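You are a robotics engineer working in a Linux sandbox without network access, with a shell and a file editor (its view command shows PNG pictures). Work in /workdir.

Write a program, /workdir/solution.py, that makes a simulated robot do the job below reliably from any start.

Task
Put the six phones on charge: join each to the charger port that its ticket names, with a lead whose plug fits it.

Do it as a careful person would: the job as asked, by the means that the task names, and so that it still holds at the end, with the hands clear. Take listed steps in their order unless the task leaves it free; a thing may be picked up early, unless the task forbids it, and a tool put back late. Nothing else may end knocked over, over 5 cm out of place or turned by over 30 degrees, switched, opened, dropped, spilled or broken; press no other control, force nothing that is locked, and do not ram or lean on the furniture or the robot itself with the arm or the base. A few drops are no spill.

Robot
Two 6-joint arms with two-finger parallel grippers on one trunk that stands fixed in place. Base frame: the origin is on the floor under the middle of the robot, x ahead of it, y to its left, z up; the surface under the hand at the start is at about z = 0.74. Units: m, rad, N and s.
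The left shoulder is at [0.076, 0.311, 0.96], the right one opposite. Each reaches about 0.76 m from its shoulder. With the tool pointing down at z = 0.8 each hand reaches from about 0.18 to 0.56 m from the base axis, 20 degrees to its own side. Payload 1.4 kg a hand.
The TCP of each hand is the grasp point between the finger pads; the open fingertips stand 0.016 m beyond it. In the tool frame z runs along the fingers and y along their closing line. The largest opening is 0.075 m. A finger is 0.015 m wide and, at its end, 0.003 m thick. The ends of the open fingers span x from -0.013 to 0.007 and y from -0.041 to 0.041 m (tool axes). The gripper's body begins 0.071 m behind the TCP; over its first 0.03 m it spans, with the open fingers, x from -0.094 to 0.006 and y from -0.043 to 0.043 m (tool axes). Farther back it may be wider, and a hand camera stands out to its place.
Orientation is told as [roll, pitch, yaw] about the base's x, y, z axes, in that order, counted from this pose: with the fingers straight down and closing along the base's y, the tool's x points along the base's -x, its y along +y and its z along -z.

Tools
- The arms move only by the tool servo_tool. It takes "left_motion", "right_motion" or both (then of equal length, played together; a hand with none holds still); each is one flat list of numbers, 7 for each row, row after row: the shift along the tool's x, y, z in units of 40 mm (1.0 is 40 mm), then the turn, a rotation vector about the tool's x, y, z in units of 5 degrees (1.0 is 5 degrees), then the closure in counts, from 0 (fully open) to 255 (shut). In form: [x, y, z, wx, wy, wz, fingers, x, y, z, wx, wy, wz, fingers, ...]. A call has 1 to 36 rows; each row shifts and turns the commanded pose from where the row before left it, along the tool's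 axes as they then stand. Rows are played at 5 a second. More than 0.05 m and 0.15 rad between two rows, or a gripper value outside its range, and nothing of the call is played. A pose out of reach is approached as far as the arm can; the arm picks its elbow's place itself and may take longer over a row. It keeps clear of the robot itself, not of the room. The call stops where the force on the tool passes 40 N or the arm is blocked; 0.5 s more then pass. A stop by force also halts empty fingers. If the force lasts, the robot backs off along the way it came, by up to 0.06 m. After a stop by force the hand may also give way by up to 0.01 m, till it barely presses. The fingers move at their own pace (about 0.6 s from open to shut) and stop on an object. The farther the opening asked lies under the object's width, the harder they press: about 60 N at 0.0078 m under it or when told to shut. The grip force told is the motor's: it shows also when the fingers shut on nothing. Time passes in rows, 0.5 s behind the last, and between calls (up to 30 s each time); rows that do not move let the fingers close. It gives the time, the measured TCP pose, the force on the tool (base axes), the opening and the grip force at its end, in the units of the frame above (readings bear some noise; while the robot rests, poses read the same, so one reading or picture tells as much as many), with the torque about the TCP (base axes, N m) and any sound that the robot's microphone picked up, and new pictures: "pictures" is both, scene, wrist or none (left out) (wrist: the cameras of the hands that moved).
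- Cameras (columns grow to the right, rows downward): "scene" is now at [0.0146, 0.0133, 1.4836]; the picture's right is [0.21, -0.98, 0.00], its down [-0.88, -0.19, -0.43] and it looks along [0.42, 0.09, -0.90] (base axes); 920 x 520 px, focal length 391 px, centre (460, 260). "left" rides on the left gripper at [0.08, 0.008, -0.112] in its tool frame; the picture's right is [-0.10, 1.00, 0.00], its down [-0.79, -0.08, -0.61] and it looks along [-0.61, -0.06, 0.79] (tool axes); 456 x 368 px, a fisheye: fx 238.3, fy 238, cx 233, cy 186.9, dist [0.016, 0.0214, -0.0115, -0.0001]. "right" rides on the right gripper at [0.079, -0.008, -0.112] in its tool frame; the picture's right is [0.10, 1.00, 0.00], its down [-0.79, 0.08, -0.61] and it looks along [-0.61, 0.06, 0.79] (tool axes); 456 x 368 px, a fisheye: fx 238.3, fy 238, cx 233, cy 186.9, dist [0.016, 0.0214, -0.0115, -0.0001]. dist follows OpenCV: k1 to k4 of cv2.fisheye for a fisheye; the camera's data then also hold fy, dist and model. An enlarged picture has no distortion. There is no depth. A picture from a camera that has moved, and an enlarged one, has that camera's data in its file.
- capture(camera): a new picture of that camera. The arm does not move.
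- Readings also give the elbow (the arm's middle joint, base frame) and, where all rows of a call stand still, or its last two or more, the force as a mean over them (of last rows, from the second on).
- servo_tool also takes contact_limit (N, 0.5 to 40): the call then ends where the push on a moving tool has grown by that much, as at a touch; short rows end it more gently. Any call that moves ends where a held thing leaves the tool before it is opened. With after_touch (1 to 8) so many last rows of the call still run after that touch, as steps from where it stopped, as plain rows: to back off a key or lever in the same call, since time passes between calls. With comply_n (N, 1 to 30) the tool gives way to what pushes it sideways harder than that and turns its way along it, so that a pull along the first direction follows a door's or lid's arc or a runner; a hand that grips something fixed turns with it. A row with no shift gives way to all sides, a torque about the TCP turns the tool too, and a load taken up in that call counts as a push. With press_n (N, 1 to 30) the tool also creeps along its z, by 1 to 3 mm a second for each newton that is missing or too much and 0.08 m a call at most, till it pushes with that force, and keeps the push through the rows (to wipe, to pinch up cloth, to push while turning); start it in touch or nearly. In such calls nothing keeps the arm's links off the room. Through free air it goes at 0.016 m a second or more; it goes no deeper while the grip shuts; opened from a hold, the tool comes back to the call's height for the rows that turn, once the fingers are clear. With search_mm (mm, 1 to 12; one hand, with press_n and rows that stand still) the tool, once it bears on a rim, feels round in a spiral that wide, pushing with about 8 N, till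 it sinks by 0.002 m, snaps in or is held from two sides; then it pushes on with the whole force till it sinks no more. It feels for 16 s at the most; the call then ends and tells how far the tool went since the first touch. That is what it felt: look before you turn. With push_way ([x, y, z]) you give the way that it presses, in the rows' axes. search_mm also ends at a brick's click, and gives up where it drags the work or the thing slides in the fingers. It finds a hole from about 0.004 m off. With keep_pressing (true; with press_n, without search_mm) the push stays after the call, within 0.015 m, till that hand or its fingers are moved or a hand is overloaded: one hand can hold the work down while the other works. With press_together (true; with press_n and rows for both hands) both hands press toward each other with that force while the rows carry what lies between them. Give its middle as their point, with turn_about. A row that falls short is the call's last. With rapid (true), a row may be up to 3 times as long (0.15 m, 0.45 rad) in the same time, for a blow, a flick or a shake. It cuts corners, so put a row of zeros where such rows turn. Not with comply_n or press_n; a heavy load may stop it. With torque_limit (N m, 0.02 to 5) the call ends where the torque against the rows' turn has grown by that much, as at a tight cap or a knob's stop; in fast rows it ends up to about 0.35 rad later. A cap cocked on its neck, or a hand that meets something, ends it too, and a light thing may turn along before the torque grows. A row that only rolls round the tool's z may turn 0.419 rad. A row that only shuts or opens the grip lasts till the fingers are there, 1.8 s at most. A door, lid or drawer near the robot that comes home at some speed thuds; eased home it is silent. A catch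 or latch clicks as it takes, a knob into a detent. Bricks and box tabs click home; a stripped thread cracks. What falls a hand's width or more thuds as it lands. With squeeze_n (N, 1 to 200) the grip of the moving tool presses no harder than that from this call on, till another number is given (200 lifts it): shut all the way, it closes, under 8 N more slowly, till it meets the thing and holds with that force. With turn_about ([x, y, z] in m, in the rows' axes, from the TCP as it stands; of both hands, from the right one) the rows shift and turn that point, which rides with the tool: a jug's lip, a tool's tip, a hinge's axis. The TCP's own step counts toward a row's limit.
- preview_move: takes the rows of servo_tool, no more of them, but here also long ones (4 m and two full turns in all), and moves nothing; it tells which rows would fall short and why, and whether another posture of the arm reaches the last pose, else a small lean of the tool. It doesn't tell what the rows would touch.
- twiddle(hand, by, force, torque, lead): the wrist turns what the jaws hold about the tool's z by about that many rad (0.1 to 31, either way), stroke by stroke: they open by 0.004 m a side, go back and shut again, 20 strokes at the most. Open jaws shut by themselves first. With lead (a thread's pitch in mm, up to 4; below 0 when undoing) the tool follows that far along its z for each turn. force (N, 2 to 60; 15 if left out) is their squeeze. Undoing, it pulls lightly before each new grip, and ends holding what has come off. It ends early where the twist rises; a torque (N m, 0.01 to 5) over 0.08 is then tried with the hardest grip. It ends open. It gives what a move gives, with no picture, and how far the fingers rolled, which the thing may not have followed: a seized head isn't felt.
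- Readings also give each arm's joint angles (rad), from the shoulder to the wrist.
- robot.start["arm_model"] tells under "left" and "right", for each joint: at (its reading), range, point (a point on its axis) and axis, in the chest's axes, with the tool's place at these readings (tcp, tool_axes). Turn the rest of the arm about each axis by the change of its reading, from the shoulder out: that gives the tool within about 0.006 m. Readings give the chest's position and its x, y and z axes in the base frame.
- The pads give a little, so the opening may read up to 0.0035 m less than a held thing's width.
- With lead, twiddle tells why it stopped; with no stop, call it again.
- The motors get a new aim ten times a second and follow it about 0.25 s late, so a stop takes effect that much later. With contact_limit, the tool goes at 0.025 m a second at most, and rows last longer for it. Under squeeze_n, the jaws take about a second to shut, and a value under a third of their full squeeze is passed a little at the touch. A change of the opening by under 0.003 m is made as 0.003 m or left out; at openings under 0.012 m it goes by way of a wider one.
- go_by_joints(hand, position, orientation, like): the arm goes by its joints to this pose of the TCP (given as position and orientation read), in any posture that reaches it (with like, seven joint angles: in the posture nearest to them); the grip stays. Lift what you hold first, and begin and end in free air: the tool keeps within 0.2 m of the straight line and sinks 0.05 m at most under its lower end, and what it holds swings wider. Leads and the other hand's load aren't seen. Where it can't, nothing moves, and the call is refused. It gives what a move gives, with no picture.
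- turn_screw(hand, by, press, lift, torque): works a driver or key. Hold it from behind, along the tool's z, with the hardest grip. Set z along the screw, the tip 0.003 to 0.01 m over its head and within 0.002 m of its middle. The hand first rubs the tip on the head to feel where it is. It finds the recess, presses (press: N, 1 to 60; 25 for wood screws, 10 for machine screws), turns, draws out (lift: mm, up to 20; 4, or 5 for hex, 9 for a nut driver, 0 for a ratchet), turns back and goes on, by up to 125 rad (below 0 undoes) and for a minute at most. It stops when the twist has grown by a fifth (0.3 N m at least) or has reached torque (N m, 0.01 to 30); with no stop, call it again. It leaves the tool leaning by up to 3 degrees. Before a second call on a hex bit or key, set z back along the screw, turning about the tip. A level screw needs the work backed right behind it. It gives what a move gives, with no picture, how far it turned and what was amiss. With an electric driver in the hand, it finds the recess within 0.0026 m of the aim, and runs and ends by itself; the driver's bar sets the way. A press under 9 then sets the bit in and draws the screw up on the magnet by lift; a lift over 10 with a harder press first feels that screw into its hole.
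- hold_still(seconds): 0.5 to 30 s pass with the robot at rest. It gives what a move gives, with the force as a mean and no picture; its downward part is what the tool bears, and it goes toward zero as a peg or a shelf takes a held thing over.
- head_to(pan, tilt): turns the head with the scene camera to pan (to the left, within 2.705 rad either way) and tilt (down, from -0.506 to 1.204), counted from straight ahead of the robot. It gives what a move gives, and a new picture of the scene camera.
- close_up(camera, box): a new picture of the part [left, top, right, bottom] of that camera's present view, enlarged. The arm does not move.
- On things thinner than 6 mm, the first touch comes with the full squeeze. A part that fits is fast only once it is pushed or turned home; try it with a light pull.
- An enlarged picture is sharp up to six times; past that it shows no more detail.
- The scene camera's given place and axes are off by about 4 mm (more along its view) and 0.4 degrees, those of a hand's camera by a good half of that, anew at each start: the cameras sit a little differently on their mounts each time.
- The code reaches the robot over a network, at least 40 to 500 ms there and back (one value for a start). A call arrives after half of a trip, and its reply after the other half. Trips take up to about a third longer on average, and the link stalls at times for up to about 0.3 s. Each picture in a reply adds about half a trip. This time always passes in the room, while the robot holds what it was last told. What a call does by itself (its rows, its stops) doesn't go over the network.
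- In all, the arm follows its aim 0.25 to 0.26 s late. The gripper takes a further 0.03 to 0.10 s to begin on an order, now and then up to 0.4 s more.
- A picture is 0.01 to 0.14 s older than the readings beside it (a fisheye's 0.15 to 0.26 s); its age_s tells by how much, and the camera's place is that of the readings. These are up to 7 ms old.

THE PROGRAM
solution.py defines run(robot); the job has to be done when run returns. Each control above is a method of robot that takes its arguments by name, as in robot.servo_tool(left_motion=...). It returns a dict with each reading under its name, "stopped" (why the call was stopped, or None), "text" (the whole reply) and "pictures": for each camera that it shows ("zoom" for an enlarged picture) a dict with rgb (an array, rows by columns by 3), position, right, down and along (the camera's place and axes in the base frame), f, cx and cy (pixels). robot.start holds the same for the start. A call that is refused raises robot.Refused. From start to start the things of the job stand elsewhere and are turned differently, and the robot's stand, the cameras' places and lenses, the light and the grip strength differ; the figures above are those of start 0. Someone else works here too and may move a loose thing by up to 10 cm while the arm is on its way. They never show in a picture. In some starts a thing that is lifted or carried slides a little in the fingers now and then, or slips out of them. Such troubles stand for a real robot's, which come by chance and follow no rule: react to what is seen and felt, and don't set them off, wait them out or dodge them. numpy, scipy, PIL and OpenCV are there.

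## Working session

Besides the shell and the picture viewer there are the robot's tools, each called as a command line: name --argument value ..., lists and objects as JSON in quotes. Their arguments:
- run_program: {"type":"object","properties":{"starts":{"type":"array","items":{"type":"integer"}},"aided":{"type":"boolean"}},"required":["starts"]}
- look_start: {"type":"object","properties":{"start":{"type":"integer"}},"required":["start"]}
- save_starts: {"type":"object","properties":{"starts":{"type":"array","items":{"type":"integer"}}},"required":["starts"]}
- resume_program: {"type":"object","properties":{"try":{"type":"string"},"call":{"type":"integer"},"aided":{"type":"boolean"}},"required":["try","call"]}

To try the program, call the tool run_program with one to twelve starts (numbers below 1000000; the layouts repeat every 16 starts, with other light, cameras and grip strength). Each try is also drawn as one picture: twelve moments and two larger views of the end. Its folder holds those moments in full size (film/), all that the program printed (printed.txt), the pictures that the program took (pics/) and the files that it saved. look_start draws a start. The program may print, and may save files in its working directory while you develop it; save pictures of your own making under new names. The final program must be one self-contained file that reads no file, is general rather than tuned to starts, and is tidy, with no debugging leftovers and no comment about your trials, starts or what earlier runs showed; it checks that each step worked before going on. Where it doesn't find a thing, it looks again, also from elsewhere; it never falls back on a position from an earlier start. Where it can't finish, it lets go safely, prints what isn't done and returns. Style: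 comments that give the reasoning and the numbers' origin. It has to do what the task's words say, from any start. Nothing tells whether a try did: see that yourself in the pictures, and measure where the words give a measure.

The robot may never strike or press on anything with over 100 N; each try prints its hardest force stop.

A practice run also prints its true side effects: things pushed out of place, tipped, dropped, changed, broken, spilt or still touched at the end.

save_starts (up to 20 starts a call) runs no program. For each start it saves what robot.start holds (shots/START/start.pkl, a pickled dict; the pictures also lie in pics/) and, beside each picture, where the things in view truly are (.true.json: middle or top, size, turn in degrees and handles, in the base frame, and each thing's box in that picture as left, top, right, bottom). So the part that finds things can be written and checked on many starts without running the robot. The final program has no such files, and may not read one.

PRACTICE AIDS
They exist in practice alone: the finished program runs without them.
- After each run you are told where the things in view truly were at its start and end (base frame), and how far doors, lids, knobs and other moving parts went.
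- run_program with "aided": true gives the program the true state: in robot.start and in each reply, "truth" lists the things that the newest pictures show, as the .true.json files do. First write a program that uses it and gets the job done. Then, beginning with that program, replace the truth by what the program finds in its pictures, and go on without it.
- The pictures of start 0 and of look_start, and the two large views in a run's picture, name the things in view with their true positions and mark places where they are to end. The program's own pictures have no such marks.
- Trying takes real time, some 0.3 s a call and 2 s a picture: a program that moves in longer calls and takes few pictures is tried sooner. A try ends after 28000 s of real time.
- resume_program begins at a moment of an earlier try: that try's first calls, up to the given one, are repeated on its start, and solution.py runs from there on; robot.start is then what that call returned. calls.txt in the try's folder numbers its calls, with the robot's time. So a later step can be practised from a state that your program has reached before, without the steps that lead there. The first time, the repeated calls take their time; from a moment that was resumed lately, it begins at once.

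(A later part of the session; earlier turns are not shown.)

View /workdir/v/a.png

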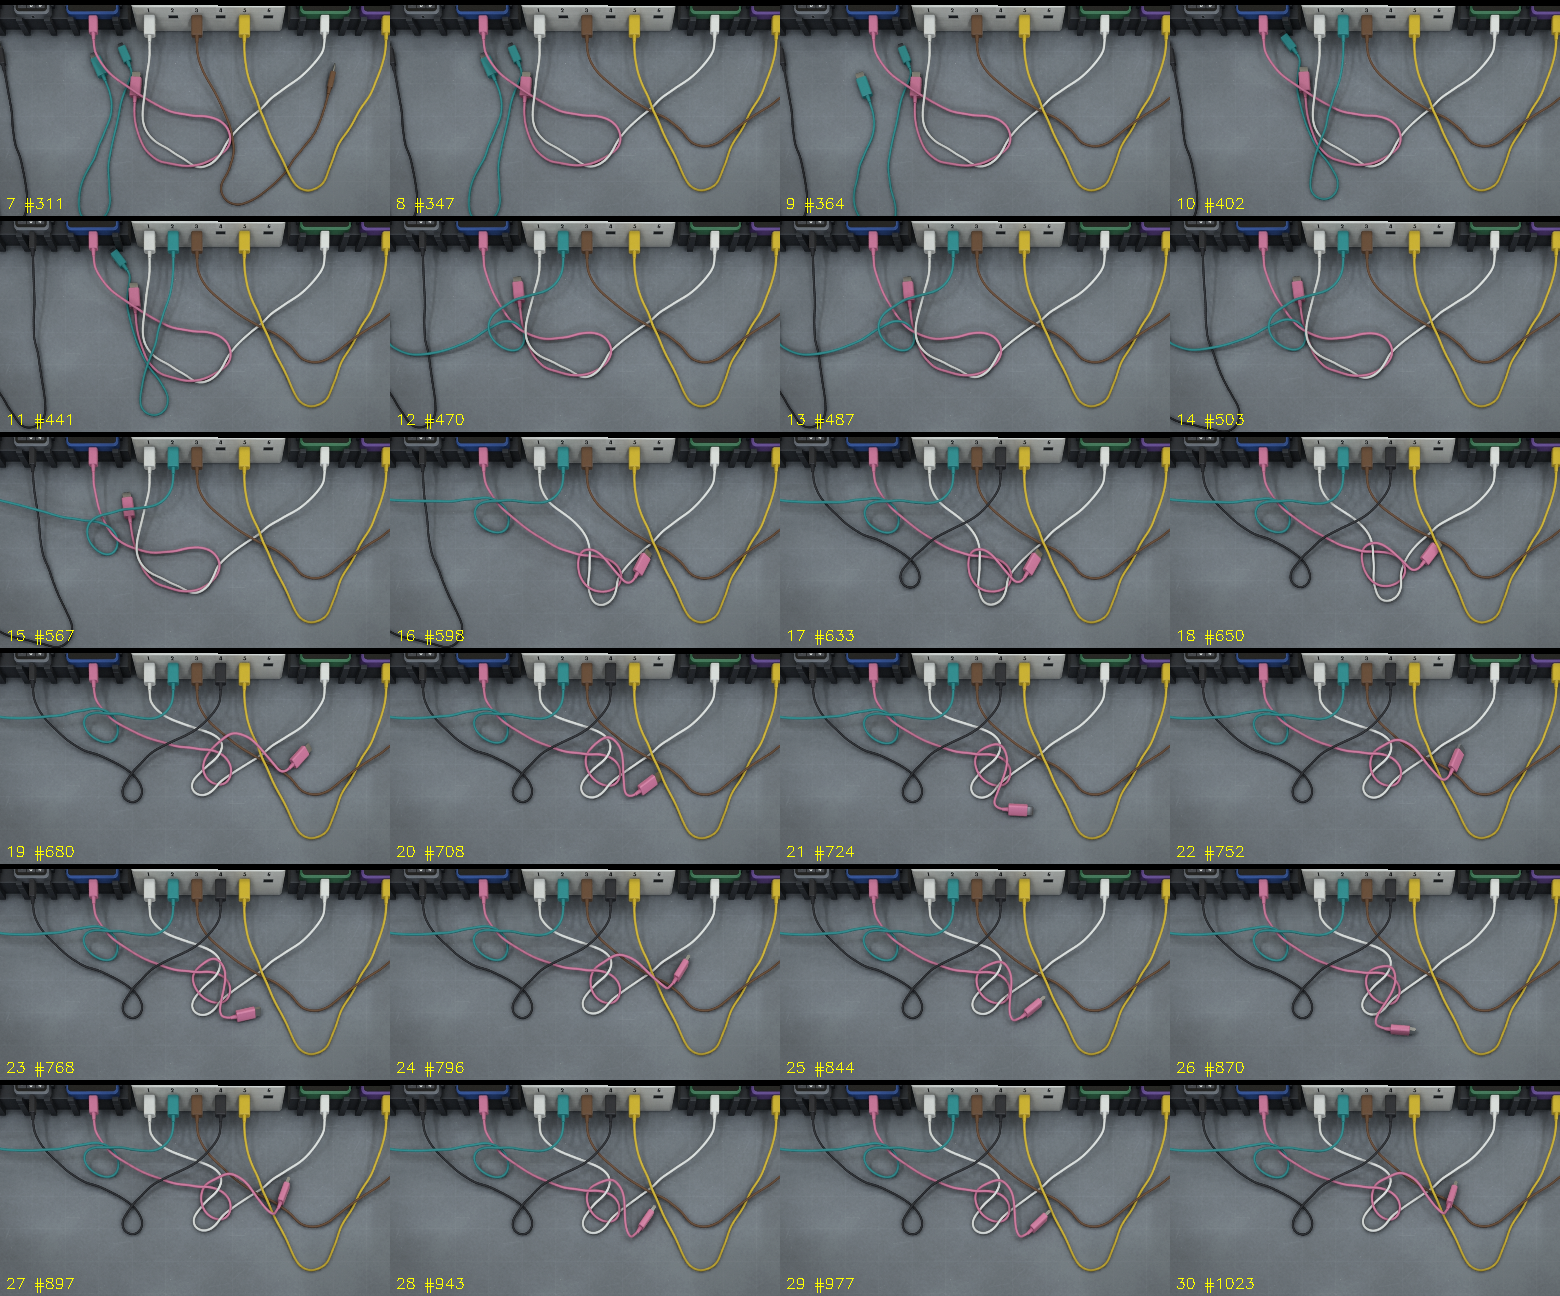

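```bash
cd /workdir; wc -l src/*.py; cat src/i_job.py
```

```text
   186 src/a_geom.py
   143 src/b_station.py
   125 src/c_scene.py
   170 src/d_plugs.py
   303 src/e_arm.py
   194 src/f_table.py
   428 src/g_hand.py
    95 src/h_order.py
   309 src/i_job.py
  1953 total


# ---------------------------------------------------------------- the job

MAT_SPOTS = [(-125, 215, 0), (-125, -215, 0), (-310, 200, 0), (-310, -200, 0)]  # four enlarged pictures show the mat
TRIES = 30  # for each port


def trailed(chain, shifts):
    """Where a limp chain of points comes to lie when its first one is moved, for each of the shifts."""
    chains, lengths = np.tile(chain, (len(shifts), 1, 1)), np.linalg.norm(np.diff(chain, axis=0), axis=1)
    for _ in range(10):
        chains[:, 0] += shifts / 10
        for k, length in enumerate(lengths):
            link = chains[:, k + 1] - chains[:, k]
            chains[:, k + 1] = chains[:, k] + link * length / (np.linalg.norm(link, axis=1, keepdims=True) + 1e-9)
    return chains


class Job:
    def __init__(self, robot):
        self.mishaps = Setback, robot.Refused
        self.head = Head(robot)
        self.hands = [Hand(robot, side) for side in ("left", "right")]
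        self.table = None
        self.leads = {}         # colour: the two ports that it is to join
        self.looped = {}        # colour: whether its ends have to change sides for that
        self.tries = Counter()  # by port
        self.reasons = {}       # port: what last went wrong with it
        self.letdowns = []      # places at which a plug or a cord could not be taken
        self.snapped = {}       # port: the colour of the plug that was heard to go home in it
        self.suspects = []      # ports whose plugs may have come loose
        self.nudges = Counter()  # how often a port's plug was seen askew, before and after the last one went in
        self.busy = None        # the hand that is not parked

    def look(self):
        self.table = Table([self.head.zoom(spot, 460) for spot in MAT_SPOTS], self.head.station)
        SHOW('image', 'plan', flatten(self.table.views, lattice(np.arange(-330.0, 60), np.arange(-460.0, 460), 5))[::-1, ::-1])

    def share_out(self):
        """Give each phone a lead that fits it, so that the leads have the least way to go."""
        self.look()
        cost, sides = np.zeros((2, len(COLOURS), len(self.head.jobs)))
        for i, colour in enumerate(COLOURS):
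            found = {kind: self.table.sightings(colour, kind) for kind in SHAPES}
            DBG(colour, {kind: [round(float(plug.quality), 2) for plug in found[kind]] for kind in found})
            for j, (phone, port) in enumerate(self.head.jobs):
                for wide, plug in product(found["wide"][:1], found[phone.kind]):
                    if np.linalg.norm(plug.middle - wide.middle) > 15:
                        way = (plug.middle[1] - phone.place[1]) ** 2 + (wide.middle[1] - port.place[1]) ** 2
                        if way / 3000 ** 2 - plug.quality < cost[i, j]:
                            cost[i, j] = way / 3000 ** 2 - plug.quality
                            sides[i, j] = (plug.middle - wide.middle)[1] * (phone.place - port.place)[1]
        leads, jobs = linear_sum_assignment(cost)
        self.leads = {list(COLOURS)[i]: self.head.jobs[j] for i, j in zip(leads, jobs)}
        self.looped = {list(COLOURS)[i]: sides[i, j] < 0 for i, j in zip(leads, jobs)}
        DBG({colour: job[0].name for colour, job in self.leads.items()})
        return cost[leads, jobs].max() < -0.8

    def check_ports(self):
        """Note which plugs are still in their ports. A plug pops as its catch lets go, so that each
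        pop which no empty port accounts for makes suspects of those that aren't seen to be straight and home."""
        pops = sum(hand.heard.pop("pop", 0) for hand in self.hands)
        doubts, finished = {}, all(port.colour for ports in self.leads.values() for port in ports)
        for port, colour in self.snapped.items():
            plug = self.table.at_port(port, colour)
            DBG('at', port.name, plug, '%.2f x %.1f a %.1f' % (plug.quality, plug.pose[0, 3], heading(plug.pose) / DEG))
            if self.table.gapes(port):
                if port.colour: DBG('NOTE lost', port.name, plug)
                port.colour, pops = None, pops - bool(port.colour)
            elif plug.quality > 0.6:
                if not port.colour: DBG('NOTE back', port.name, plug)
                port.colour = colour
                # A plug that is home is seen to within half a millimetre and 3 degrees, which is asked of all
                # in the end. One that a springy cord keeps askew is not pushed home over and over.
                doubts[port] = max(-plug.pose[0, 3], abs(heading(plug.pose)) / (7 * DEG))
                limit = (0.55 if finished else 1) + 0.4 * self.nudges[port, finished]
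                if doubts[port] > limit and port not in self.suspects:
                    self.nudges[port, finished] += 1
                    self.suspects.append(port)
            else:  # another cord may cover it, and a black plug hardly shows before a dark cradle
                doubts[port] = 0.6
        if pops > 0:
            self.suspects = sorted((port for port in doubts if doubts[port] > 0.5), key=doubts.get)
        self.suspects = [port for port in dict.fromkeys(self.suspects) if port.colour and self.tries[port] < TRIES]

    @contextmanager
    def noting(self, place):
        """Remember where the fingers got nothing, so that the next try is made in another way."""
        try:
            yield
        except Setback:
            self.letdowns.append(place)
            raise

    def letdowns_at(self, place):
        return sum(np.linalg.norm(place - other) < 12 for other in self.letdowns)

    def loose_plugs(self, table):
        """For each empty port the best sighting of its plug."""
        plugs = {}
        for colour, ports in self.leads.items():
            taken = []
            for port in sorted(ports, key=lambda port: port.kind != "wide"):  # a wide plug passes for any other
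                seen = [plug for plug in ([] if port.colour else table.sightings(colour, port.kind))
                        if all(np.linalg.norm(plug.middle - other.middle) > 15 for other in taken)]
                for plug in seen:
                    plug.quality -= 0.12 * self.letdowns_at(plug.middle)
                if seen:
                    plugs[port] = max(seen, key=lambda plug: plug.quality)
                    taken.append(plugs[port])
        return plugs

    def look_again(self, plug, port):
        """Look for a port's plug with the hands' cameras, which see past other cords and in another light."""
        seen = [plug] if plug else []
        for hand in sorted(self.hands, key=lambda hand: -hand.sign * port.place[1]):
            if all(plug.quality < 1 for plug in seen):
                self.busy = hand
                plugs = self.loose_plugs(Table(hand.overlook(), self.head.station))
                DBG('NOTE again', hand.side, *[(p.middle.round()[:2], round(heading(p.pose) / DEG), round(float(p.quality), 2)) for p in seen + [plugs[port]] * (port in plugs)] if port in plugs else [])
                seen += [plugs[port]] if port in plugs else []
        if not seen:
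            self.tries[port] += 5  # looking changes nothing on the mat
            raise Setback("its plug was not found")
        return max(seen, key=lambda plug: plug.quality)

    def next_port(self, plugs):
        turn = min(self.tries[port] // 6 for port in plugs)  # after six tries the others go first
        order = Order(self.table, self.leads, self.looped, plugs)
        return order.first(port for port in plugs if self.tries[port] // 6 == turn)

    def approach(self, plug, clutter, askew, leeway):
        """Where the fingers can land clear of everything, how far they then have to slide the plug back to shed
        the cords that lie across its nose, and the room that they have. A mm of room is worth `leeway` mm of way."""
        opening, solids = plug.shape.width + SPARE, self.head.station.obstacles()
        # Close to the station they take it farther back, at a flatter angle, and more squarely to the face.
        for back, flatter, squarer in ((0, 0, 0), (2, 5, 0), (4, 10, 0), (5, 10, 12)):
            skew = np.clip(-heading(plug.pose) / DEG, -max(squarer, askew), max(squarer, askew))
            plug.hold = rigid(-back * X) @ turned(Z, skew * DEG) @ turned(Y, (askew / 3 - flatter) * DEG)
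            if clearance(plug.grasp(), opening - 4, solids) > 1:
                break
        options = []
        for landing in range(-42, 22, 3):
            tool = plug.grasp(landing)
            firm = min(clearance(pose, opening - 4, solids) for pose in (tool, plug.grasp()))
            room = min(clearance(tool, opening, clutter), 7) if firm > 1 else firm - 10
            options.append((room - abs(landing) / leeway, landing, room))
        _, landing, room = max(options)
        nose = GRIP_AT * plug.shape.length + plug.shape.tip + 8
        x, y, _ = carry(inverse(plug.footing()), clutter).T
        across = x[(x > landing) & (x < nose) & (np.abs(y) < plug.shape.width / 2 + 3)]
        return landing, nose - across.min(initial=nose), room

    def tow(self, plug, cord, clutter, dangle):
        """Draw a plug that is hemmed in back by its cord, to where there is room for the fingers. They take
        the nearest free stretch of the cord and go a way that stays clear of the others."""
        solids = self.head.station.obstacles()
        clutter = clutter[np.linalg.norm(clutter - plug.middle, axis=1) < 320]

        def room(place, opening):
            firm = clearance(grasp_pose(place), opening, solids)
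            return min(clearance(grasp_pose(place), opening, clutter), 5) if firm > 2 else -np.inf

        def outcome(tail, front):
            """What the plug's new place is worth: the fingers should have room,
            and the plug should face the station and stay well ahead of the robot's body."""
            yaw = np.arctan2(*(front - tail)[1::-1])
            place = rigid(front + GRIP_AT * (tail - front)) @ turned(Z, yaw)
            free = np.mean([room(place @ rigid(aside * Y), plug.shape.width + SPARE) for aside in (-6, 0, 6)])
            return 1.5 * max(free, -8) - max(abs(yaw) / DEG - 45, 0) / 5 - max(-170 - place[0, 3], 0) / 3

        body, options = carry(plug.footing(), np.outer((GRIP_AT - 1, GRIP_AT), plug.shape.length * X)), []
        for count, facing in product(range(2, len(cord)), (0, np.pi)):
            start = cord[count] @ turned(Z, facing)
            taking = room(start, CORD + SPARE) - 3 * self.letdowns_at(start[:3, 3])
            if taking < -1.5 or not any(hand.can_grasp(grasp_pose(start)) for hand in self.hands):
                continue
            # Next to the plug the cord is too stiff to be drawn sideways.
            pulls = [pull for pull in product(range(-125, 126, 25), (45, 80)) if abs(pull[0]) <= 10 + 10 * count]
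            shifts = np.array([-length * (cord[count] @ turned(Z, angle * DEG))[:3, 0] for angle, length in pulls])
            chains = trailed(np.vstack([[place[:3, 3] for place in cord[count:1:-3]], body]), shifts)
            for (angle, length), shift, chain in zip(pulls, shifts, chains):
                way = [rigid(shift * part) @ start for part in (0, 0.3, 0.6, 1)]
                passing = np.mean([room(place, CORD + SPARE) for place in way[1:]])
                overruns = any(np.linalg.norm(place[:3, 3] - plug.middle) < 20 for place in way[1:])
                effort = count / 3 + abs(angle) / 25 + length / 30 + facing + 20 * overruns
                options.append((2 * taking + passing + outcome(*chain[-2:]) - effort, way, shift))
        for worth, way, shift in sorted(options, key=lambda option: -option[0])[:150]:
            for hand in sorted(self.hands, key=lambda hand: -hand.sign * way[0][1, 3]):
                if worth > -np.inf and all(hand.can_grasp(grasp_pose(place)) for place in way):
                    DBG('NOTE tow', hand.side, way[0][:3, 3].round()[:2], shift.round()[:2], round(worth), 'DANGLE' * dangle)
                    self.busy = hand
                    with self.noting(way[0][:3, 3]):
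                        hand.tow(way[0], shift, dangle)
                    return True
        return False

    def choose_grasp(self, plug, port, clutter):
        """A wrist cannot roll all the way round. So a plug that points away is taken askew, for the pads to turn it
        into line, or else from its nose. Returns the plug as it is to be taken, the approach and the hands that can."""
        # Ploughing up to a plug may push it away by its own cord, so some of the later tries come straight down on it.
        options, leeway = [], 1 if self.tries[port] > 3 and self.tries[port] % 2 == 0 else 15
        for cost, way, askew in ((0, plug, 0), (1, plug, 15), (2, plug, 28), (6, plug.about_face(), 0)):
            taken = copy(way)
            landing, slide, room = self.approach(taken, clutter, askew, leeway)
            hands = [hand for hand in self.hands
                     if all(hand.can_grasp(taken.grasp(ahead)) for ahead in (landing, 0, -slide))]
            cost += 3 * (not any(hand.can_serve(port) for hand in hands)) + 10 * (not hands)
            options.append((cost, taken, (landing, slide, room), hands))
            if cost == 0:
                break
        return min(options, key=lambda option: option[0])[1:]

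    def connect(self, plug, port):
        """Plug in a plug, or else bring it into a better place for the next try."""
        if not plug or plug.quality < 1 and port in self.reasons:
            plug = self.look_again(plug, port)
        cord = self.table.cord_behind(plug)
        clutter = self.table.clutter(plug, cord)
        taken, (landing, slide, room), hands = self.choose_grasp(plug, port, clutter)
        from_nose = taken.pose[:3, 0] @ plug.pose[:3, 0] < 0
        DBG('MOVE', plug, plug.middle.round()[:2], round(heading(plug.pose) / DEG), port.name, [hand.side[0] for hand in hands], 'q%.2f' % plug.quality, 'land %d slide %.0f room %.0f' % (landing, slide, room), 'REVERSED' * bool(from_nose), 'HOLD%d/%d' % (-taken.hold[0, 3], heading(taken.hold) / DEG) if np.any(taken.hold != np.eye(4)) else '')
        # A plug that is hemmed in is towed on two tries out of three, one that points away on one.
        barred, tries = not hands or room < -8, self.tries[port]
        hemmed_in = room < -0.5 or self.letdowns_at(plug.middle)
        averted = from_nose or abs(heading(plug.pose)) > 80 * DEG and not any(hand.can_serve(port) for hand in hands)
        stuck = tries > 6 and tries % 3 == 1  # whatever keeps going wrong, the lead is then laid anew
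        if barred or stuck or (tries % 3 if hemmed_in else averted and tries % 3 == 0):
            if self.tow(plug, cord, clutter, dangle=stuck):
                return
        with self.noting(plug.middle):
            if barred:
                raise Setback(f"neither the {plug} nor its cord can be reached")
            side = plug.middle[1] + port.place[1]
            self.busy = max(hands, key=lambda hand: (hand.can_serve(port), hand.sign * side))
            self.busy.pick(taken, landing, slide, wary=tries < 15)
        if from_nose:
            headings = np.copysign(np.arange(140, 90, -10), heading(taken.pose))  # turned as far as the wrist goes
            self.busy.put_down(self.table.clear_spots(plug.colour, plug.middle[1]), headings, run_up=-60)
        elif not self.busy.can_serve(port) or plug.kind == "pin" and taken.hold[0, 3] < -3:
            # It is laid out for the other hand, or for a better hold: a slim plug held by its tail tips under the push.
            DBG('NOTE handed over')
            self.busy.put_down(self.table.clear_spots(plug.colour, port.place[1]))
        else:
            self.busy.insert(port)
            self.snapped[port] = port.colour

    def reseat(self, plug, port):
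        self.busy = max(self.hands, key=lambda hand: (hand.can_serve(port), hand.sign * port.place[1]))
        DBG('MOVE', plug, 'reseat', port.name, [self.busy.side])
        if self.busy.reseat(plug, port):
            self.suspects.clear()

    def attempt(self, step, plug, port):
        """Run one step, and leave the hand empty and parked whatever comes of it."""
        self.tries[port] += 1
        self.busy = None
        try:
            step(plug, port)
        except self.mishaps as setback:
            DBG('SETBACK', setback)
            self.reasons[port] = setback
            if self.busy and self.busy.plug and not port.colour:
                with suppress(*self.mishaps):
                    self.busy.put_down(self.table.clear_spots(self.busy.plug.colour, port.place[1]))
        if self.busy:
            self.busy.withdraw()

    def prepare(self):
        for hand in self.hands:
            hand.park()
        if not any(self.head.survey() and self.share_out() for _ in range(3)):
            raise Setback("the charger, six phones and their leads were not all found")
        for hand in self.hands:
            try:
                hand.calibrate(self.head)
            finally:
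                hand.withdraw()

    def work(self):
        while True:
            self.look()
            self.check_ports()
            if self.suspects:
                port = self.suspects.pop()
                self.attempt(self.reseat, self.table.at_port(port, port.colour), port)
                continue
            empty = [port for ports in self.leads.values() for port in ports
                     if not port.colour and self.tries[port] < TRIES]
            if not empty:
                return
            plugs = {port: plug for port, plug in self.loose_plugs(self.table).items() if port in empty}
            port = self.next_port(plugs) if plugs else empty[0]
            self.attempt(self.connect, plugs.get(port), port)


def run(robot):
    job = Job(robot)
    try:
        job.prepare()
        job.work()
    except job.mishaps as setback:
        print("Not done:", setback)
    for phone, port in job.head.jobs:
        reasons = [str(job.reasons.get(end, "no plug went in")) for end in (phone, port) if not end.colour]
        if reasons:
            print(f"Not done: {phone.name} is not joined to {port.name} ({'; '.join(reasons)}).")
    DBG('DONE', len(job.head.station.filled()))
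```

```bash
cd /workdir; cat src/h_order.py
```

```text
# ---------------------------------------------------------------- the order of the steps

LEG = 235.0  # a lead between two ports forms a V with legs of this length, from 40 mm before each port
LOOP = 60.0  # and they are shorter by this much where its ends have changed sides, which throws a loop


def leg(port, bend_y, length):
    """Points about 1 mm apart along a cord that hangs from a port and runs to a bend on the mat."""
    out, aside = port.place - 40 * X, bend_y - port.place[1]
    bend = out + (-np.sqrt(max(length ** 2 - aside ** 2, 0)), aside, 0)
    return np.vstack([np.linspace(port.place, out, 40), np.linspace(out, bend, int(length))])


def cover(points, plug):
    """How much cords, given by a point for each mm, are in the way at a plug: 1 for one that
    lies across it, and more for one that lies along it, as the fingers cannot get past that."""
    x, y, _ = (carry(inverse(plug.footing()), points)).T
    return np.exp(-((x - 4) / 40) ** 2 - (y / 25) ** 2).sum() / 44


def crept(plug, mate, port):
    """A plug as it will lie once its lead's other plug is in a port. Carried across their cord, that one
    throws a loop, which pushes the plug forward by up to 30 mm and turns it by up to 65 degrees."""
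    (_, side, _), (ahead, across, _) = carry(inverse(plug.footing()), [mate.middle, port.place])
    share = ramp(ahead, 20, 125) * (side * across < 0)
    pose = swung(plug.pose, plug.middle, turned(Z, np.sign(side) * share * 65 * DEG))
    return Plug(plug.colour, plug.kind, rigid(30 * share * plug.pose[:3, 0]) @ pose)


def nearness(plug):
    """From 0 to 1, how little room the station leaves at a plug."""
    return ramp(plug.middle[0], -100, -30)


class Order:
    """Weighs all orders of the steps that are left. The ports make the leads cross, so that each
    is laid over others; what counts is that no plug gets buried and the cords don't get plaited."""

    def __init__(self, table, leads, looped, plugs):
        self.table, self.leads, self.looped, self.plugs = table, leads, looped, plugs
        solids = {port: table.station.plug_in(port) for port in plugs}
        self.above = {port: {other for other in plugs if other is not port
                             and clearance(plug.grasp(), plug.shape.width + SPARE, solids[other]) < 3}
                      for port, plug in plugs.items()}
        self.mates = {port: mate for port, mate in permutations(plugs, 2) if plugs[port].colour == plugs[mate].colour}
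        self.crept = {port: crept(plugs[port], plugs[mate], mate) for port, mate in self.mates.items()}
        self.sweeps = {port: table.sweep(plug, port.place) for port, plug in plugs.items()}
        self.effect, self.least = cache(self.effect), cache(self.least)

    def course(self, colour, loose):
        """Where a lead will lie when all but its loose ends are in. With one end in, the cord
        runs straight back from the port, as far as the other plug lets its bend come along."""
        ends = self.leads[colour]
        if all((port in loose) == (port in self.plugs) for port in ends):
            return self.table.cords[colour]
        if loose:
            (free,), (fast,) = loose, set(ends) - loose
            y = self.plugs[free].middle[1]
            return leg(fast, y + np.clip(fast.place[1] - y, -150, 150), LEG)
        middle = np.mean([port.place[1] for port in ends])
        return np.vstack([leg(port, middle, LEG - LOOP * self.looped[colour]) for port in ends])

    def effect(self, colour, loose, port, plug):
        """How much a lead with these ends loose covers a port's plug, how much its own plugs are dragged when
        that is taken, and how much it gets plaited in. A cord that is swept by 60 mm at a crossing counts 1."""
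        points, (line, swept) = self.course(colour, loose), self.sweeps[port]
        if colour == plug.colour:
            return (0, 0, 0) if points is self.table.cords[colour] else (cover(points, plug), 0, nearness(plug))
        carried, dragged = swept / 60 * self.table.shows(colour, line) / 2.5, 0  # a cord is 2.5 points wide
        for other in (self.plugs[end] for end in loose):
            reach = ramp(np.linalg.norm(line - other.middle, axis=1), 280, 60)
            dragged += min(carried @ reach, 2.5) * (1 + nearness(other) / 2)
        apart = cdist(line[:, :2], points[:, :2]).min(1, initial=np.inf)
        wound = min(swept / 60 @ np.exp(-(apart / 12) ** 2) / 11, 2.5) * (len(loose) < 2)
        return cover(points, plug), dragged, wound + 0.2 * (len(loose) == 1)

    def trouble(self, port, todo):
        """Plugs near the station count most, as there is least room, and none at all under another plug.
        The later a lead is dragged, the more cords there are for its plugs to end up under."""
        plug = self.crept[port] if port in self.mates and self.mates[port] not in todo else self.plugs[port]
        effects = [self.effect(colour, todo & set(ends), port, plug) for colour, ends in self.leads.items()]
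        covered, dragged, plaited = np.sum(effects, 0)
        return (covered * (1 + covered) / 2 * (1 + nearness(plug)) + dragged * (2 - len(todo) / 12)
                + plaited / 2 + 10 * bool(self.above[port] - todo))

    def least(self, todo):
        return min((self.trouble(port, todo) + self.least(todo - {port}) for port in todo), default=0)

    def first(self, ports):
        """With which of these ports the best order begins. Of equal ones, that which puts its trouble off."""
        todo = frozenset(self.plugs)
        DBG('plan %.1f' % self.least(todo))
        return min(ports, key=lambda port: 1.01 * self.trouble(port, todo) + self.least(todo - {port}))
```

```bash
cd /workdir; cat src/g_hand.py
```

```text
# ---------------------------------------------------------------- handling a plug

CLEAR = 110.0    # height of the TCP on its way across the table
CARRY = 70.0     # and with a plug, so as to lift little of the lead
SPARE = 14.0     # the fingers come down open by this much more than what they are to take
CORD = 4.0       # a cord's thickness
NIP = 2.0        # an opening that holds a cord without crushing it
LOOK = 13.0      # at this height the fingertips are just over the plugs on the mat
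PLOUGH = 5.0     # at this height the fingertips pass over a cord on the mat, where lower down they would drag it
RUB = 3.5        # N, the push under which the tip is rubbed over a port
JAB = 7.0        # N more after each stroke, so that a tip which has caught goes in before it is rubbed out again
HOME = 21.0      # N, the push that seats every kind of plug; from about 26 N the arm counts as blocked
# The pads fix a plug sideways. The mat gives its height and pitch at the grasp, but it may slide later.
AT_GRASP = spread((4, 0.3, 1.2), (3, 3, 1.5))
AFTER_CARRYING = spread((3, 0.3, 2.5), (3, 5, 1.5))


def swung(pose, point, turn):
    """A pose turned about a point."""
    return rigid(point) @ turn @ rigid(-point) @ pose


def raised(pose, height):
    return rigid(Z * (height - pose[2, 3])) @ pose


class Hand(Arm):
    """An arm at work: picks a plug off the mat, keeps track of how it sits, and plugs it in."""

    def __init__(self, robot, side):
        super().__init__(robot, side)
        self.station = None
        self.eye = None      # where the head camera is
        self.mat = None      # the mat's colour in this hand's camera
        self.plug = None     # what the fingers hold, its pose in the camera's frame
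        self.grasped = None  # that pose as it was at the grasp
        self.leaning = 1     # the side to which a plug was last leant over

    def calibrate(self, head):
        """Look at the station from all round, so that the filter learns the arm's errors. The first look takes
        in a phone, as the charger's row of ports fits just as well when it is shifted by one."""
        def sees_station(place, yaw, aim, width=240):
            self.move(hand_pose(mirror * place, self.sign * yaw * DEG, TILT))
            return self.locate(self.look(mirror * (10, aim, 35), width), self.station, least_share=0.8)

        def sees_fingertips(place):
            if not sees_station(place, 0, 0):
                return False
            view = self.look(carry(self.pose, (0, 0, 10)), 110)
            self.locate(view, self.station)
            return self.find_fingertips(view)

        self.station, self.foot, self.eye = head.station, head.correction, head.overview.pose[:3, 3]
        mirror = np.array([1, self.sign, 1])
        for y in (125, 200, 90, 260):
            self.forget()
            self.move(hand_pose(mirror * (-150, 200, 130), 0, TILT), hold=0)
            if (sees_station((-120, y, 80), 0, y, 300)
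                    and any(sees_fingertips(place) for place in ((-50, 0, 56), (-44, 17, 54), (-52, 34, 60)))
                    and sees_station((-60, 250, 60), 0, 250)
                    and sees_station((-140, 200, 60), -35, 60)
                    and sees_station((-130, 60, 60), 35, 170)):
                break
        else:
            raise Setback(f"the {self.side} hand's camera does not find the station")
        # The mat is what is grey under the hand; leads cover a good part of it.
        view = self.look(mirror * (10, 170, 35), 240)
        level = self.pose @ rigid(turn=FINGERS_DOWN) @ turned(Y, TILT)
        under = carry(level, lattice(np.arange(80), np.arange(-60, 60), 0))
        colours = flatten([view], under * (1, 1, 0)).reshape(-1, 3)
        colours = colours[colours.any(1)]
        tint = np.abs(colours @ OPPONENTS) / colours.mean(1)
        self.mat = np.median(colours[tint <= max(0.2, np.percentile(tint, 20))], axis=0)
        DBG('mat', self.mat)

    def overlook(self):
        """Pictures of this hand's side of the mat, from a place at which the fingers hide none of it."""
        self.move(hand_pose((-170, 170 * self.sign, 230), 0, 0))
        self.locate(self.look((10, 170 * self.sign, 35), 500), self.station)
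        views = [self.look((x, y * self.sign, 0), 300) for x, y in product((-80, -220), (-60, 130, 320))]
        self.park()
        return views

    def can_grasp(self, tool):
        """Low over the table the robot's own body is in the way; the limits are those that preview_move tells."""
        camera, fingers = carry(inverse(self.foot) @ tool, [self.mount[:3, 3], FINGERTIP])[:, 0]
        return camera > 205 and fingers > 255 and all(self.reaches(raised(tool, height)) for height in (15, CARRY))

    def can_serve(self, port):
        return self.reaches(grasp_pose(rigid(port.place + (-18, 0, -4))))

    def hover(self, goal, opening, height):
        """Come from the side to a height above a pose, and take the bearings there."""
        self.park()
        self.closure = 255 * (1 - opening / FULL_OPENING)
        self.move(raised(goal, CLEAR), raised(goal, height))
        ahead = carry(goal, FINGERTIP) * (1, 1, 0) + (50, 0, 30)
        self.locate(self.look(ahead, 260), self.station)

    def find(self, plug, error, maybe_propped=False):
        """Correct a plug's pose, which may be off by some mm, with the hand's camera. The head camera
        takes it to lie flat, but other cords may prop up all of it, or its tail, along that line of sight."""
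        view = self.look(plug.middle, 70)
        sight = (self.eye - plug.middle) @ plug.pose[:3, :3] / (self.eye - plug.middle)[2]
        ways = block_diag([sight], [np.cross(sight, X) / plug.shape.length, X * DEG])

        def fit(*propped):  # mm of the whole, mm more of the tail, degrees of roll
            doubt = spread((error, error, 1.2), (3, 3, 5)) + any(propped) * ways.T @ np.diag([2, 3, 10]) ** 2 @ ways
            pose, _, share = fit_plug(view, self.mat, plug.colour, plug.kind, plug.pose @ motion(propped @ ways), doubt,
                                      (2 * error, 1.3 * error, 0.7 * error, 1, 0.6), self.fingers())
            return share - 0.12 * any(propped), pose

        fits = [fit(0, 0, 0)]
        if maybe_propped and fits[0][0] < 0.7:
            fits += [fit(whole, tail, roll) for whole, tail, roll in product((0, 4, 9), (-4, 0, 6, 12), (0, -20, 20))
                     if whole + tail >= 0]
            if max(share for share, _ in fits) < 0.55 and plug.kind != "pin":  # it may have rolled on its side
                fits += [fit(whole, tail, roll) for whole, tail, roll in product((3, 8), (0, 6), (-50, 50, 90))]
        share, pose = max(fits, key=lambda pair: pair[0])
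        DBG('see', plug, 'share %.2f' % share, as_six(inverse(plug.pose) @ pose) / np.r_[1, 1, 1, [DEG] * 3], 'first %.2f' % fits[0][0])
        SHOW('seen', view, pose, plug)
        if share < 0.35:
            raise Setback(f"the {plug} is not where it was seen")
        plug.pose = pose

    def land(self, goal):
        """Bring the fingertips down. Where they are to be on the mat, touching it gets their height right."""
        if carry(goal, FINGERTIP)[2] > 1:
            DBG('NOTE propped', carry(goal, FINGERTIP)[2].round(1))
            self.move(goal, speed=8)
        else:
            self.move(rigid(-2 * Z) @ goal, speed=8, hold=0)
            self.press(rigid(-2 * Z) @ goal, FINGERTIP, [-2 * Z], hold=2)
        DBG('down', as_six(inverse(goal) @ self.pose) / np.r_[1, 1, 1, [DEG] * 3], 'z', carry(self.pose, FINGERTIP)[2])

    def pick(self, plug, landing, slide, wary):
        """Take a plug off the mat. To get past other cords the fingers may land so far ahead of their
        place and plough to it, and then slide the plug back by so much before they lift it."""
        self.hover(plug.grasp(landing), plug.shape.width + SPARE, 52)
        self.find(plug, 3, maybe_propped=True)
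        self.move(rigid(LOOK * Z) @ plug.grasp(landing))
        self.find(plug, 1.5)
        self.move(rigid(LOOK * Z) @ plug.grasp(landing))
        if landing:
            self.move(rigid(PLOUGH * Z) @ plug.grasp(landing), rigid(PLOUGH * Z) @ plug.grasp(), speed=8)
            self.find(plug, 3)
        self.land(plug.grasp())
        self.close_on(plug)
        self.lift(slide, wary)

    def reseat(self, plug, port):
        """Take a plug that may have come loose in its port, and push it home again. It is not
        pulled out first, as that would drag the phone along. Returns whether it snapped in."""
        skew = heading(plug.pose) if plug.quality > 0.6 else 0
        plug.pose = rigid(port.place + X * min(plug.pose[0, 3], 0)) @ turned(Z, skew)
        self.hover(plug.grasp(), plug.shape.width + 9, CARRY)  # the neighbours leave no more room
        self.move(rigid(12 * Z) @ plug.grasp())
        self.locate(self.look(port.place, 230), self.station)
        # What the head camera takes for a gap may be a drooping tail.
        view, doubt = self.look(plug.middle, 70), spread((1.5, 0.5, 0.5), (2, 5, 3))
        guesses = [plug.pose] + [rigid(port.place - X) @ turned(Z, skew) @ turned(Y, pitch * DEG)
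                                 for pitch in (-20, -10, 10)]
        pose, _, share = max((fit_plug(view, self.mat, plug.colour, plug.kind, guess, doubt, (2, 1.3, 0.8, 0.6),
                                       self.fingers()) for guess in guesses), key=lambda fit: fit[2])
        plug.pose = pose if share > 0.7 else plug.pose
        DBG('NOTE droop %.2f' % share, pose[:3, 3] - port.place, as_six(pose)[3:] / DEG)
        SHOW('seen', view, pose, plug)
        self.move(rigid(12 * Z) @ plug.grasp(), rigid(-2 * Z) @ plug.grasp(), speed=5)
        self.close_on(plug)
        self.plug.pose = inverse(self.camera(self.errors)) @ raised(self.held(), plug.pose[2, 3])  # the port bears it
        snapped = self.drive_home(port, (0, 3))
        self.let_go()
        return snapped

    def close_on(self, plug):
        shape = plug.shape
        self.grip(0 if plug.kind == "pin" else NIP)  # 8 mm under its width give the full squeeze
        DBG('grip', self.opening, self.squeeze)
        # A plug that has rolled on its side is taken all the same: laid down elsewhere, it rolls back.
        if not shape.height - 3 < self.opening < shape.width + 0.5:
            raise Setback(f"the fingers closed on something else than the {plug}")
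        # The pads centre the plug and turn it into line with them; the fingertips are level with its underside.
        hand = self.pose
        spot = carry(hand, carry(inverse(hand), plug.middle) * (1, 0, 1))
        on_mat = plug.footing()[2, 3] == 0
        spot[2] = carry(hand, FINGERTIP)[2] + shape.height / 2 + on_mat * abs(plug.pitch) * shape.length / 2
        yaw = np.arctan2(-hand[0, 1], hand[1, 1])
        lying = rigid(spot) @ turned(Z, yaw) @ turned(Y, plug.pitch) @ rigid(-shape.middle)
        self.plug = Plug(plug.colour, plug.kind, inverse(self.camera(self.errors)) @ lying)
        self.grasped = self.plug.pose

    def on_its_side(self):
        return self.opening < self.plug.shape.width - 2.6  # the pads give by about a millimetre

    def check_for_cord(self, view, *stretches):
        """Give up if another lead shows on each of these stretches of the held plug's top (shares of its length)."""
        shape, areas = self.plug.shape, []
        half = shape.width / 2 - 0.7  # short of the bevel
        for stretch in stretches:
            top = corners(-shape.length * np.array(stretch), (-half, half), [shape.height / 2])
            areas.append(strange_area(view, self.mat, self.plug.colour, carry(self.held(), top), self.fingers()))
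        DBG('strange', np.round(areas))
        if min(areas) > 5.5 and not self.on_its_side():  # a cord makes up 7 square mm or more, shade up to 4
            raise Setback(f"a cord is caught on the {self.plug}")

    def lift(self, slide, wary):
        """Slide the plug back by so much and lift it. A cord that lies along it between the fingers, or stays
        on its nose, would be pulled out of its port; a wary hand then puts the plug back."""
        start, rear, front = self.pose, (0.72, 0.4), (0.4, 0)
        slid = rigid(PLOUGH * Z - slide * np.cross(start[:3, 1], Z)) @ start
        try:
            view = self.measure(AT_GRASP)
            self.grasped = self.plug.pose
            if wary:
                self.check_for_cord(view, rear, front)
            self.move(slid, rigid(12 * Z) @ slid, speed=12)
            if wary:
                self.check_for_cord(self.measure(AFTER_CARRYING), front)
            self.move(raised(slid, CARRY), speed=20, hold=2)
        except Setback:
            self.move(rigid(PLOUGH * Z) @ start, start, speed=10, hold=0)
            self.let_go()
            raise

    def tow(self, footing, shift, dangle):
        """Take a cord at a place and draw it along the mat, so that its plug trails after it.
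        The plug may first be left to dangle, which lets a twisted cord unwind."""
        goal = grasp_pose(footing)
        self.hover(goal, CORD + SPARE, 52)
        self.move(rigid(LOOK * Z) @ goal)
        self.land(goal)
        self.grip(NIP)
        DBG('NOTE tow grip', self.opening, self.squeeze)
        try:
            if not 1 < self.squeeze < 11:  # one cord is held with 4 to 9 N
                raise Setback("the fingers did not close on one cord")
            pose = rigid(LOOK * Z) @ self.pose  # lower down the fingers would sweep other cords along
            self.move(raised(pose, CLEAR) if dangle else pose, rigid(shift) @ pose, speed=10)
        finally:
            self.grip(CORD + SPARE)

    def held(self):
        """The held plug's pose in the station frame."""
        return self.camera(self.errors) @ self.plug.pose

    def holding_at(self, pose):
        """The tool pose that puts the held plug at a pose."""
        return pose @ inverse(self.held()) @ self.pose

    def measure(self, doubt):
        """Find how the plug sits in the fingers, and return the picture. A knock may have tipped it or the cord's
        twist rolled it. A pin plug is round to the touch and may sit at any roll, which doesn't matter."""
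        plug, shape = self.plug, self.plug.shape
        view = self.look(carry(self.held(), shape.middle), 45)
        guess = view.pose @ self.grasped

        def fit(roll, pitch):
            start = guess @ swung(turned(X, roll * DEG), -GRIP_AT * shape.length * X, turned(Y, pitch * DEG))
            wider = doubt + spread(0, (8 * bool(roll), 0, 0))
            pose, _, share = fit_plug(view, self.mat, plug.colour, plug.kind, start, wider,
                                      (4, 2.5, 1.5, 0.8, 0.5, 0.5), self.fingers(0.1), shaded=True)
            return share - 0.1 * bool(pitch or roll and plug.kind != "pin"), pose

        rolls = (0, -22, 22, 45) if plug.kind == "pin" else (0, -12, 12, -24, 24)
        fits = [fit(roll, 0) for roll in rolls[:4 if plug.kind == "pin" else 1]]
        if max(share for share, _ in fits) < 0.75:
            fits += [fit(roll, pitch) for roll, pitch in product(rolls, (0, -10, 10, 20))]
        plug.quality, pose = max(fits, key=lambda pair: pair[0])
        DBG('in hand share %.2f' % plug.quality, as_six(inverse(guess) @ pose) / np.r_[1, 1, 1, [DEG] * 3], 'first %.2f' % fits[0][0])
        SHOW('held', view, pose, plug)
        if plug.kind == "pin":
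            pose = pose @ turned(X, -as_six(inverse(guess) @ pose)[3])
        plug.pose = inverse(view.pose) @ pose
        return view

    def tip(self, port):
        """Where the held plug's tip is, counted from a port's mouth."""
        return carry(self.held(), self.plug.shape.tip * X) - port.place

    def sight(self, port, width):
        """Take the bearings at a port, from what shows past the held plug. Returns whether the station is in place."""
        shape = self.plug.shape
        view = self.look(port.place if width > 100 else carry(self.held(), (-5, 0, 3)), width)
        both = np.array([-1, 1])
        body = corners((-shape.length - 15, 1), both * (shape.width / 2 + 1), both * (shape.height / 2 + 0.3))
        return self.locate(view, self.station, [carry(self.held(), solid) for solid in (body, shape.metal)], least=7)

    def at_port(self, port, x, y=0.0, z=0.0):
        """The tool pose that holds the plug straight with its tip so far from a port's mouth."""
        return self.holding_at(rigid(port.place + (x - self.plug.shape.tip, y, z)))

    def lean(self, goal, forces, towards=None):
        """Press with the held plug's tip."""
        point = carry(inverse(self.pose) @ self.held(), self.plug.shape.tip * X)
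        return self.press(goal, point, forces, towards)

    def scrub(self, port, half_width, top):
        """Rub the tip up the face in a zigzag under a light push, till it is read at a height. It is
        tapered, so that it drops into the mouth where it passes within a millimetre, and then stays there."""
        forward, sideways, upwards, high = RUB, {1: 0.8, -1: -0.8}, 0.0, 0
        for count, z in enumerate(np.arange(-2.6, top + 3, 0.6)):
            side = (-1) ** count
            y, force = side * half_width, np.array([forward, sideways[side], upwards])
            forces = force + np.outer((0, 0, 0.5, 1, 1, 0.5, 0), JAB * X)
            if not self.lean(self.at_port(port, 0.5, y, z), forces, self.at_port(port, 0.5, y, z + 1.5)):
                return
            tip = self.tip(port)
            DBG('scrub %.1f %.1f' % (y, z), tip, force)
            # The forces make up for the tip's friction and for what the joints' lag is off by.
            sideways[side] = np.clip(sideways[side] + 0.15 * (y - tip[1]), -2.5, 2.5)
            upwards = np.clip(upwards + 0.15 * (z - tip[2]), -2.5, 2.5)
            forward = min(forward + 0.8 * (tip[0] < -1), 2 * RUB)
            high += tip[2] > top and z > top - 1
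            if tip[0] > 4.5 or high == 2:
                return

    def push(self, port, depth, force, rock=0):
        """Push along a port, or pull, and ease off again, all in one call: a pause under load counts as blocked.
        Meanwhile the plug may be rocked about the mouth by some degrees, which frees a tip that is wedged."""
        phases = np.pad(np.arange(16 if rock else 1) * np.pi / 4, (7, 3))
        shares = np.r_[np.linspace(1 / 6, 1, 7), np.ones(len(phases) - 10), 0.7, 0.35, 0.05]
        turns = rock * DEG * (np.outer(-np.sin(phases), Y) + np.outer(np.sin(phases / 2) / 2, Z))
        goals = [swung(self.at_port(port, depth), port.place, motion(np.r_[0, 0, 0, turn])) for turn in turns]
        self.lean(goals, np.outer(force * shares, X))
        DBG('pushed', force, rock, self.tip(port))

    def drive_home(self, port, rocks):
        """Push till the port's catch snaps, which is the proof that the plug is fast, or till it
        shows that the tip is not in the mouth. Returns whether it snapped."""
        self.heard["snap"] = 0
        for count, rock in enumerate(rocks):
            if np.abs(self.tip(port)[1:]).max() > 8:  # it has slid off; a tip in the mouth is read within 6.5 mm
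                break
            self.push(port, self.plug.shape.tip - 2, HOME + count, rock)
            if self.heard["snap"] or self.tip(port)[0] < 3.5:
                break
        DBG('RESULT', self.plug, 'rock', rock, self.tip(port), bool(self.heard["snap"]))
        return bool(self.heard["snap"])

    def back_out(self, port):
        """Draw the tip straight out: rising with it still in would lift a phone out of its cradle."""
        for pull in (3, 6, 10, 15):
            if self.tip(port)[0] > 3.5:
                self.push(port, -2, -pull, 3)
        self.move(self.at_port(port, -15, 0, -1), speed=8)

    def present(self, port):
        """Hold the plug up short of its port, and check that it sits so that the hand can take it home."""
        shape = self.plug.shape
        y = self.sign * max(self.sign * port.place[1], -30)  # the far ports are at the end of the arm's reach
        self.move(hand_pose((-105, y, CARRY), 0, 15 * DEG))
        self.jump(self.command)
        if self.on_its_side():
            raise Setback(f"the {self.plug} is on its side or has slipped")
        self.measure(AFTER_CARRYING)
        home = self.at_port(port, shape.tip)
        top = CHARGER_TOP if port in self.station.charger else PHONE_TOP
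        face = lattice(0, np.arange(-20, 21) + port.place[1], top)
        DBG('room', clearance(home, self.opening, face), 'tilt', np.arcsin(home[0, 2]) / DEG, 'roll', np.arcsin(home[2, 1]) / DEG)
        # Tilted by more than 48 degrees, the hand has its camera down among the cords.
        if not (self.plug.quality > 0.3 and 15 * DEG < np.arcsin(home[0, 2]) < 48 * DEG
                and self.reaches(home, 0.3) and clearance(home, self.opening, face) > 0):
            raise Setback(f"the {self.plug} sits badly in the fingers")

    def insert(self, port):
        """Plug in what the fingers hold. The arm bends under the push, so that a tip in the mouth is read
        a little above it; each further attempt rubs a wider band, and up to another height."""
        usual = {"wide": 0.5, "small": 0.7, "pin": 1.5}[port.kind]
        for attempt, top in enumerate(usual + np.array([0, 1.3, -0.5])):
            self.present(port)
            self.move(self.at_port(port, -35, 0, 15), self.at_port(port, -12, 0, 0))
            self.sight(port, 230)
            self.move(self.at_port(port, -4, 1.5 * self.sign, -2.5), speed=6)
            seen = self.sight(port, 70)
            DBG('before', self.tip(port))
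            self.move(self.at_port(port, -1, 0, -3), hold=0)
            self.scrub(port, 2.5 + 0.4 * attempt, top)
            if self.drive_home(port, (0, 3, 5, 7)):
                port.colour = self.plug.colour
                self.let_go()
                return
            self.back_out(port)
            if not seen and port in self.station.phones:  # a phone that rides on its cradle's posts is shoved back in
                DBG('NOTE shove')
                self.move(self.at_port(port, -20, 8, 7), speed=8)
                self.lean(self.at_port(port, 0, 8, 7), np.outer((1, 2, 3, 4, 5, 5, 3, 0), X))
                self.move(self.at_port(port, -20, 8, 7), speed=8)
        raise Setback(f"the {self.plug} does not go into {port.name}")

    def put_down(self, spots, headings=(0, -40, 40), run_up=0):
        """Lay the held plug on the mat, at the first spot and with the first heading that are within reach.
        A run-up along that heading makes its cord trail straight, so that it doesn't swing the plug round again.
        A plug that is on its side is leant over till it falls flat, to the left and the right by turns."""
        self.leaning *= -1
        lean = self.on_its_side() * self.leaning
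        back = rigid(-25 * X * (self.held()[0, 3] > -25)) @ self.pose  # it may stick in a port
        way = [back, raised(back, 18)] * bool(self.held()[2, 3] > 12)
        for spot, angle in product(spots, headings) if way else ():
            footing = rigid(spot + (2 + 3 * abs(lean)) * Z) @ turned(Z, angle * DEG)
            goal = grasp_pose(footing @ turned(X, 30 * DEG * lean))
            behind = rigid(-run_up * footing[:3, 0]) @ goal
            if self.can_grasp(goal) and self.can_grasp(behind):
                way = [back, raised(back, CARRY), raised(behind, CARRY), raised(behind, 35), raised(goal, 35), goal]
                break
        try:
            if way:
                self.move(*way, speed=20)
        except Setback:  # the lead is snagged and doesn't reach that far
            self.move(raised(self.pose, 18), hold=0)
        self.let_go()

    def let_go(self):
        """Open no wider than needed, as the cradles' posts stand close by, and rise off the plug."""
        self.plug = None
        self.press(self.pose, FINGERTIP, [0 * X])
        self.grip(self.opening + 6)
        self.move(rigid((-5, 0, 30)) @ self.pose, speed=10, hold=0)

    def withdraw(self):
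        """Get clear with empty fingers, from wherever the hand is."""
        self.plug = None
        if self.squeeze > 1:
            self.grip(self.opening + 6)
        self.play([rigid(Z * max(0, CLEAR - self.pose[2, 3]) - 10 * X) @ self.command], hold=0)
        self.grip(40)  # wide enough to drop a cord that clings
        self.park()
```

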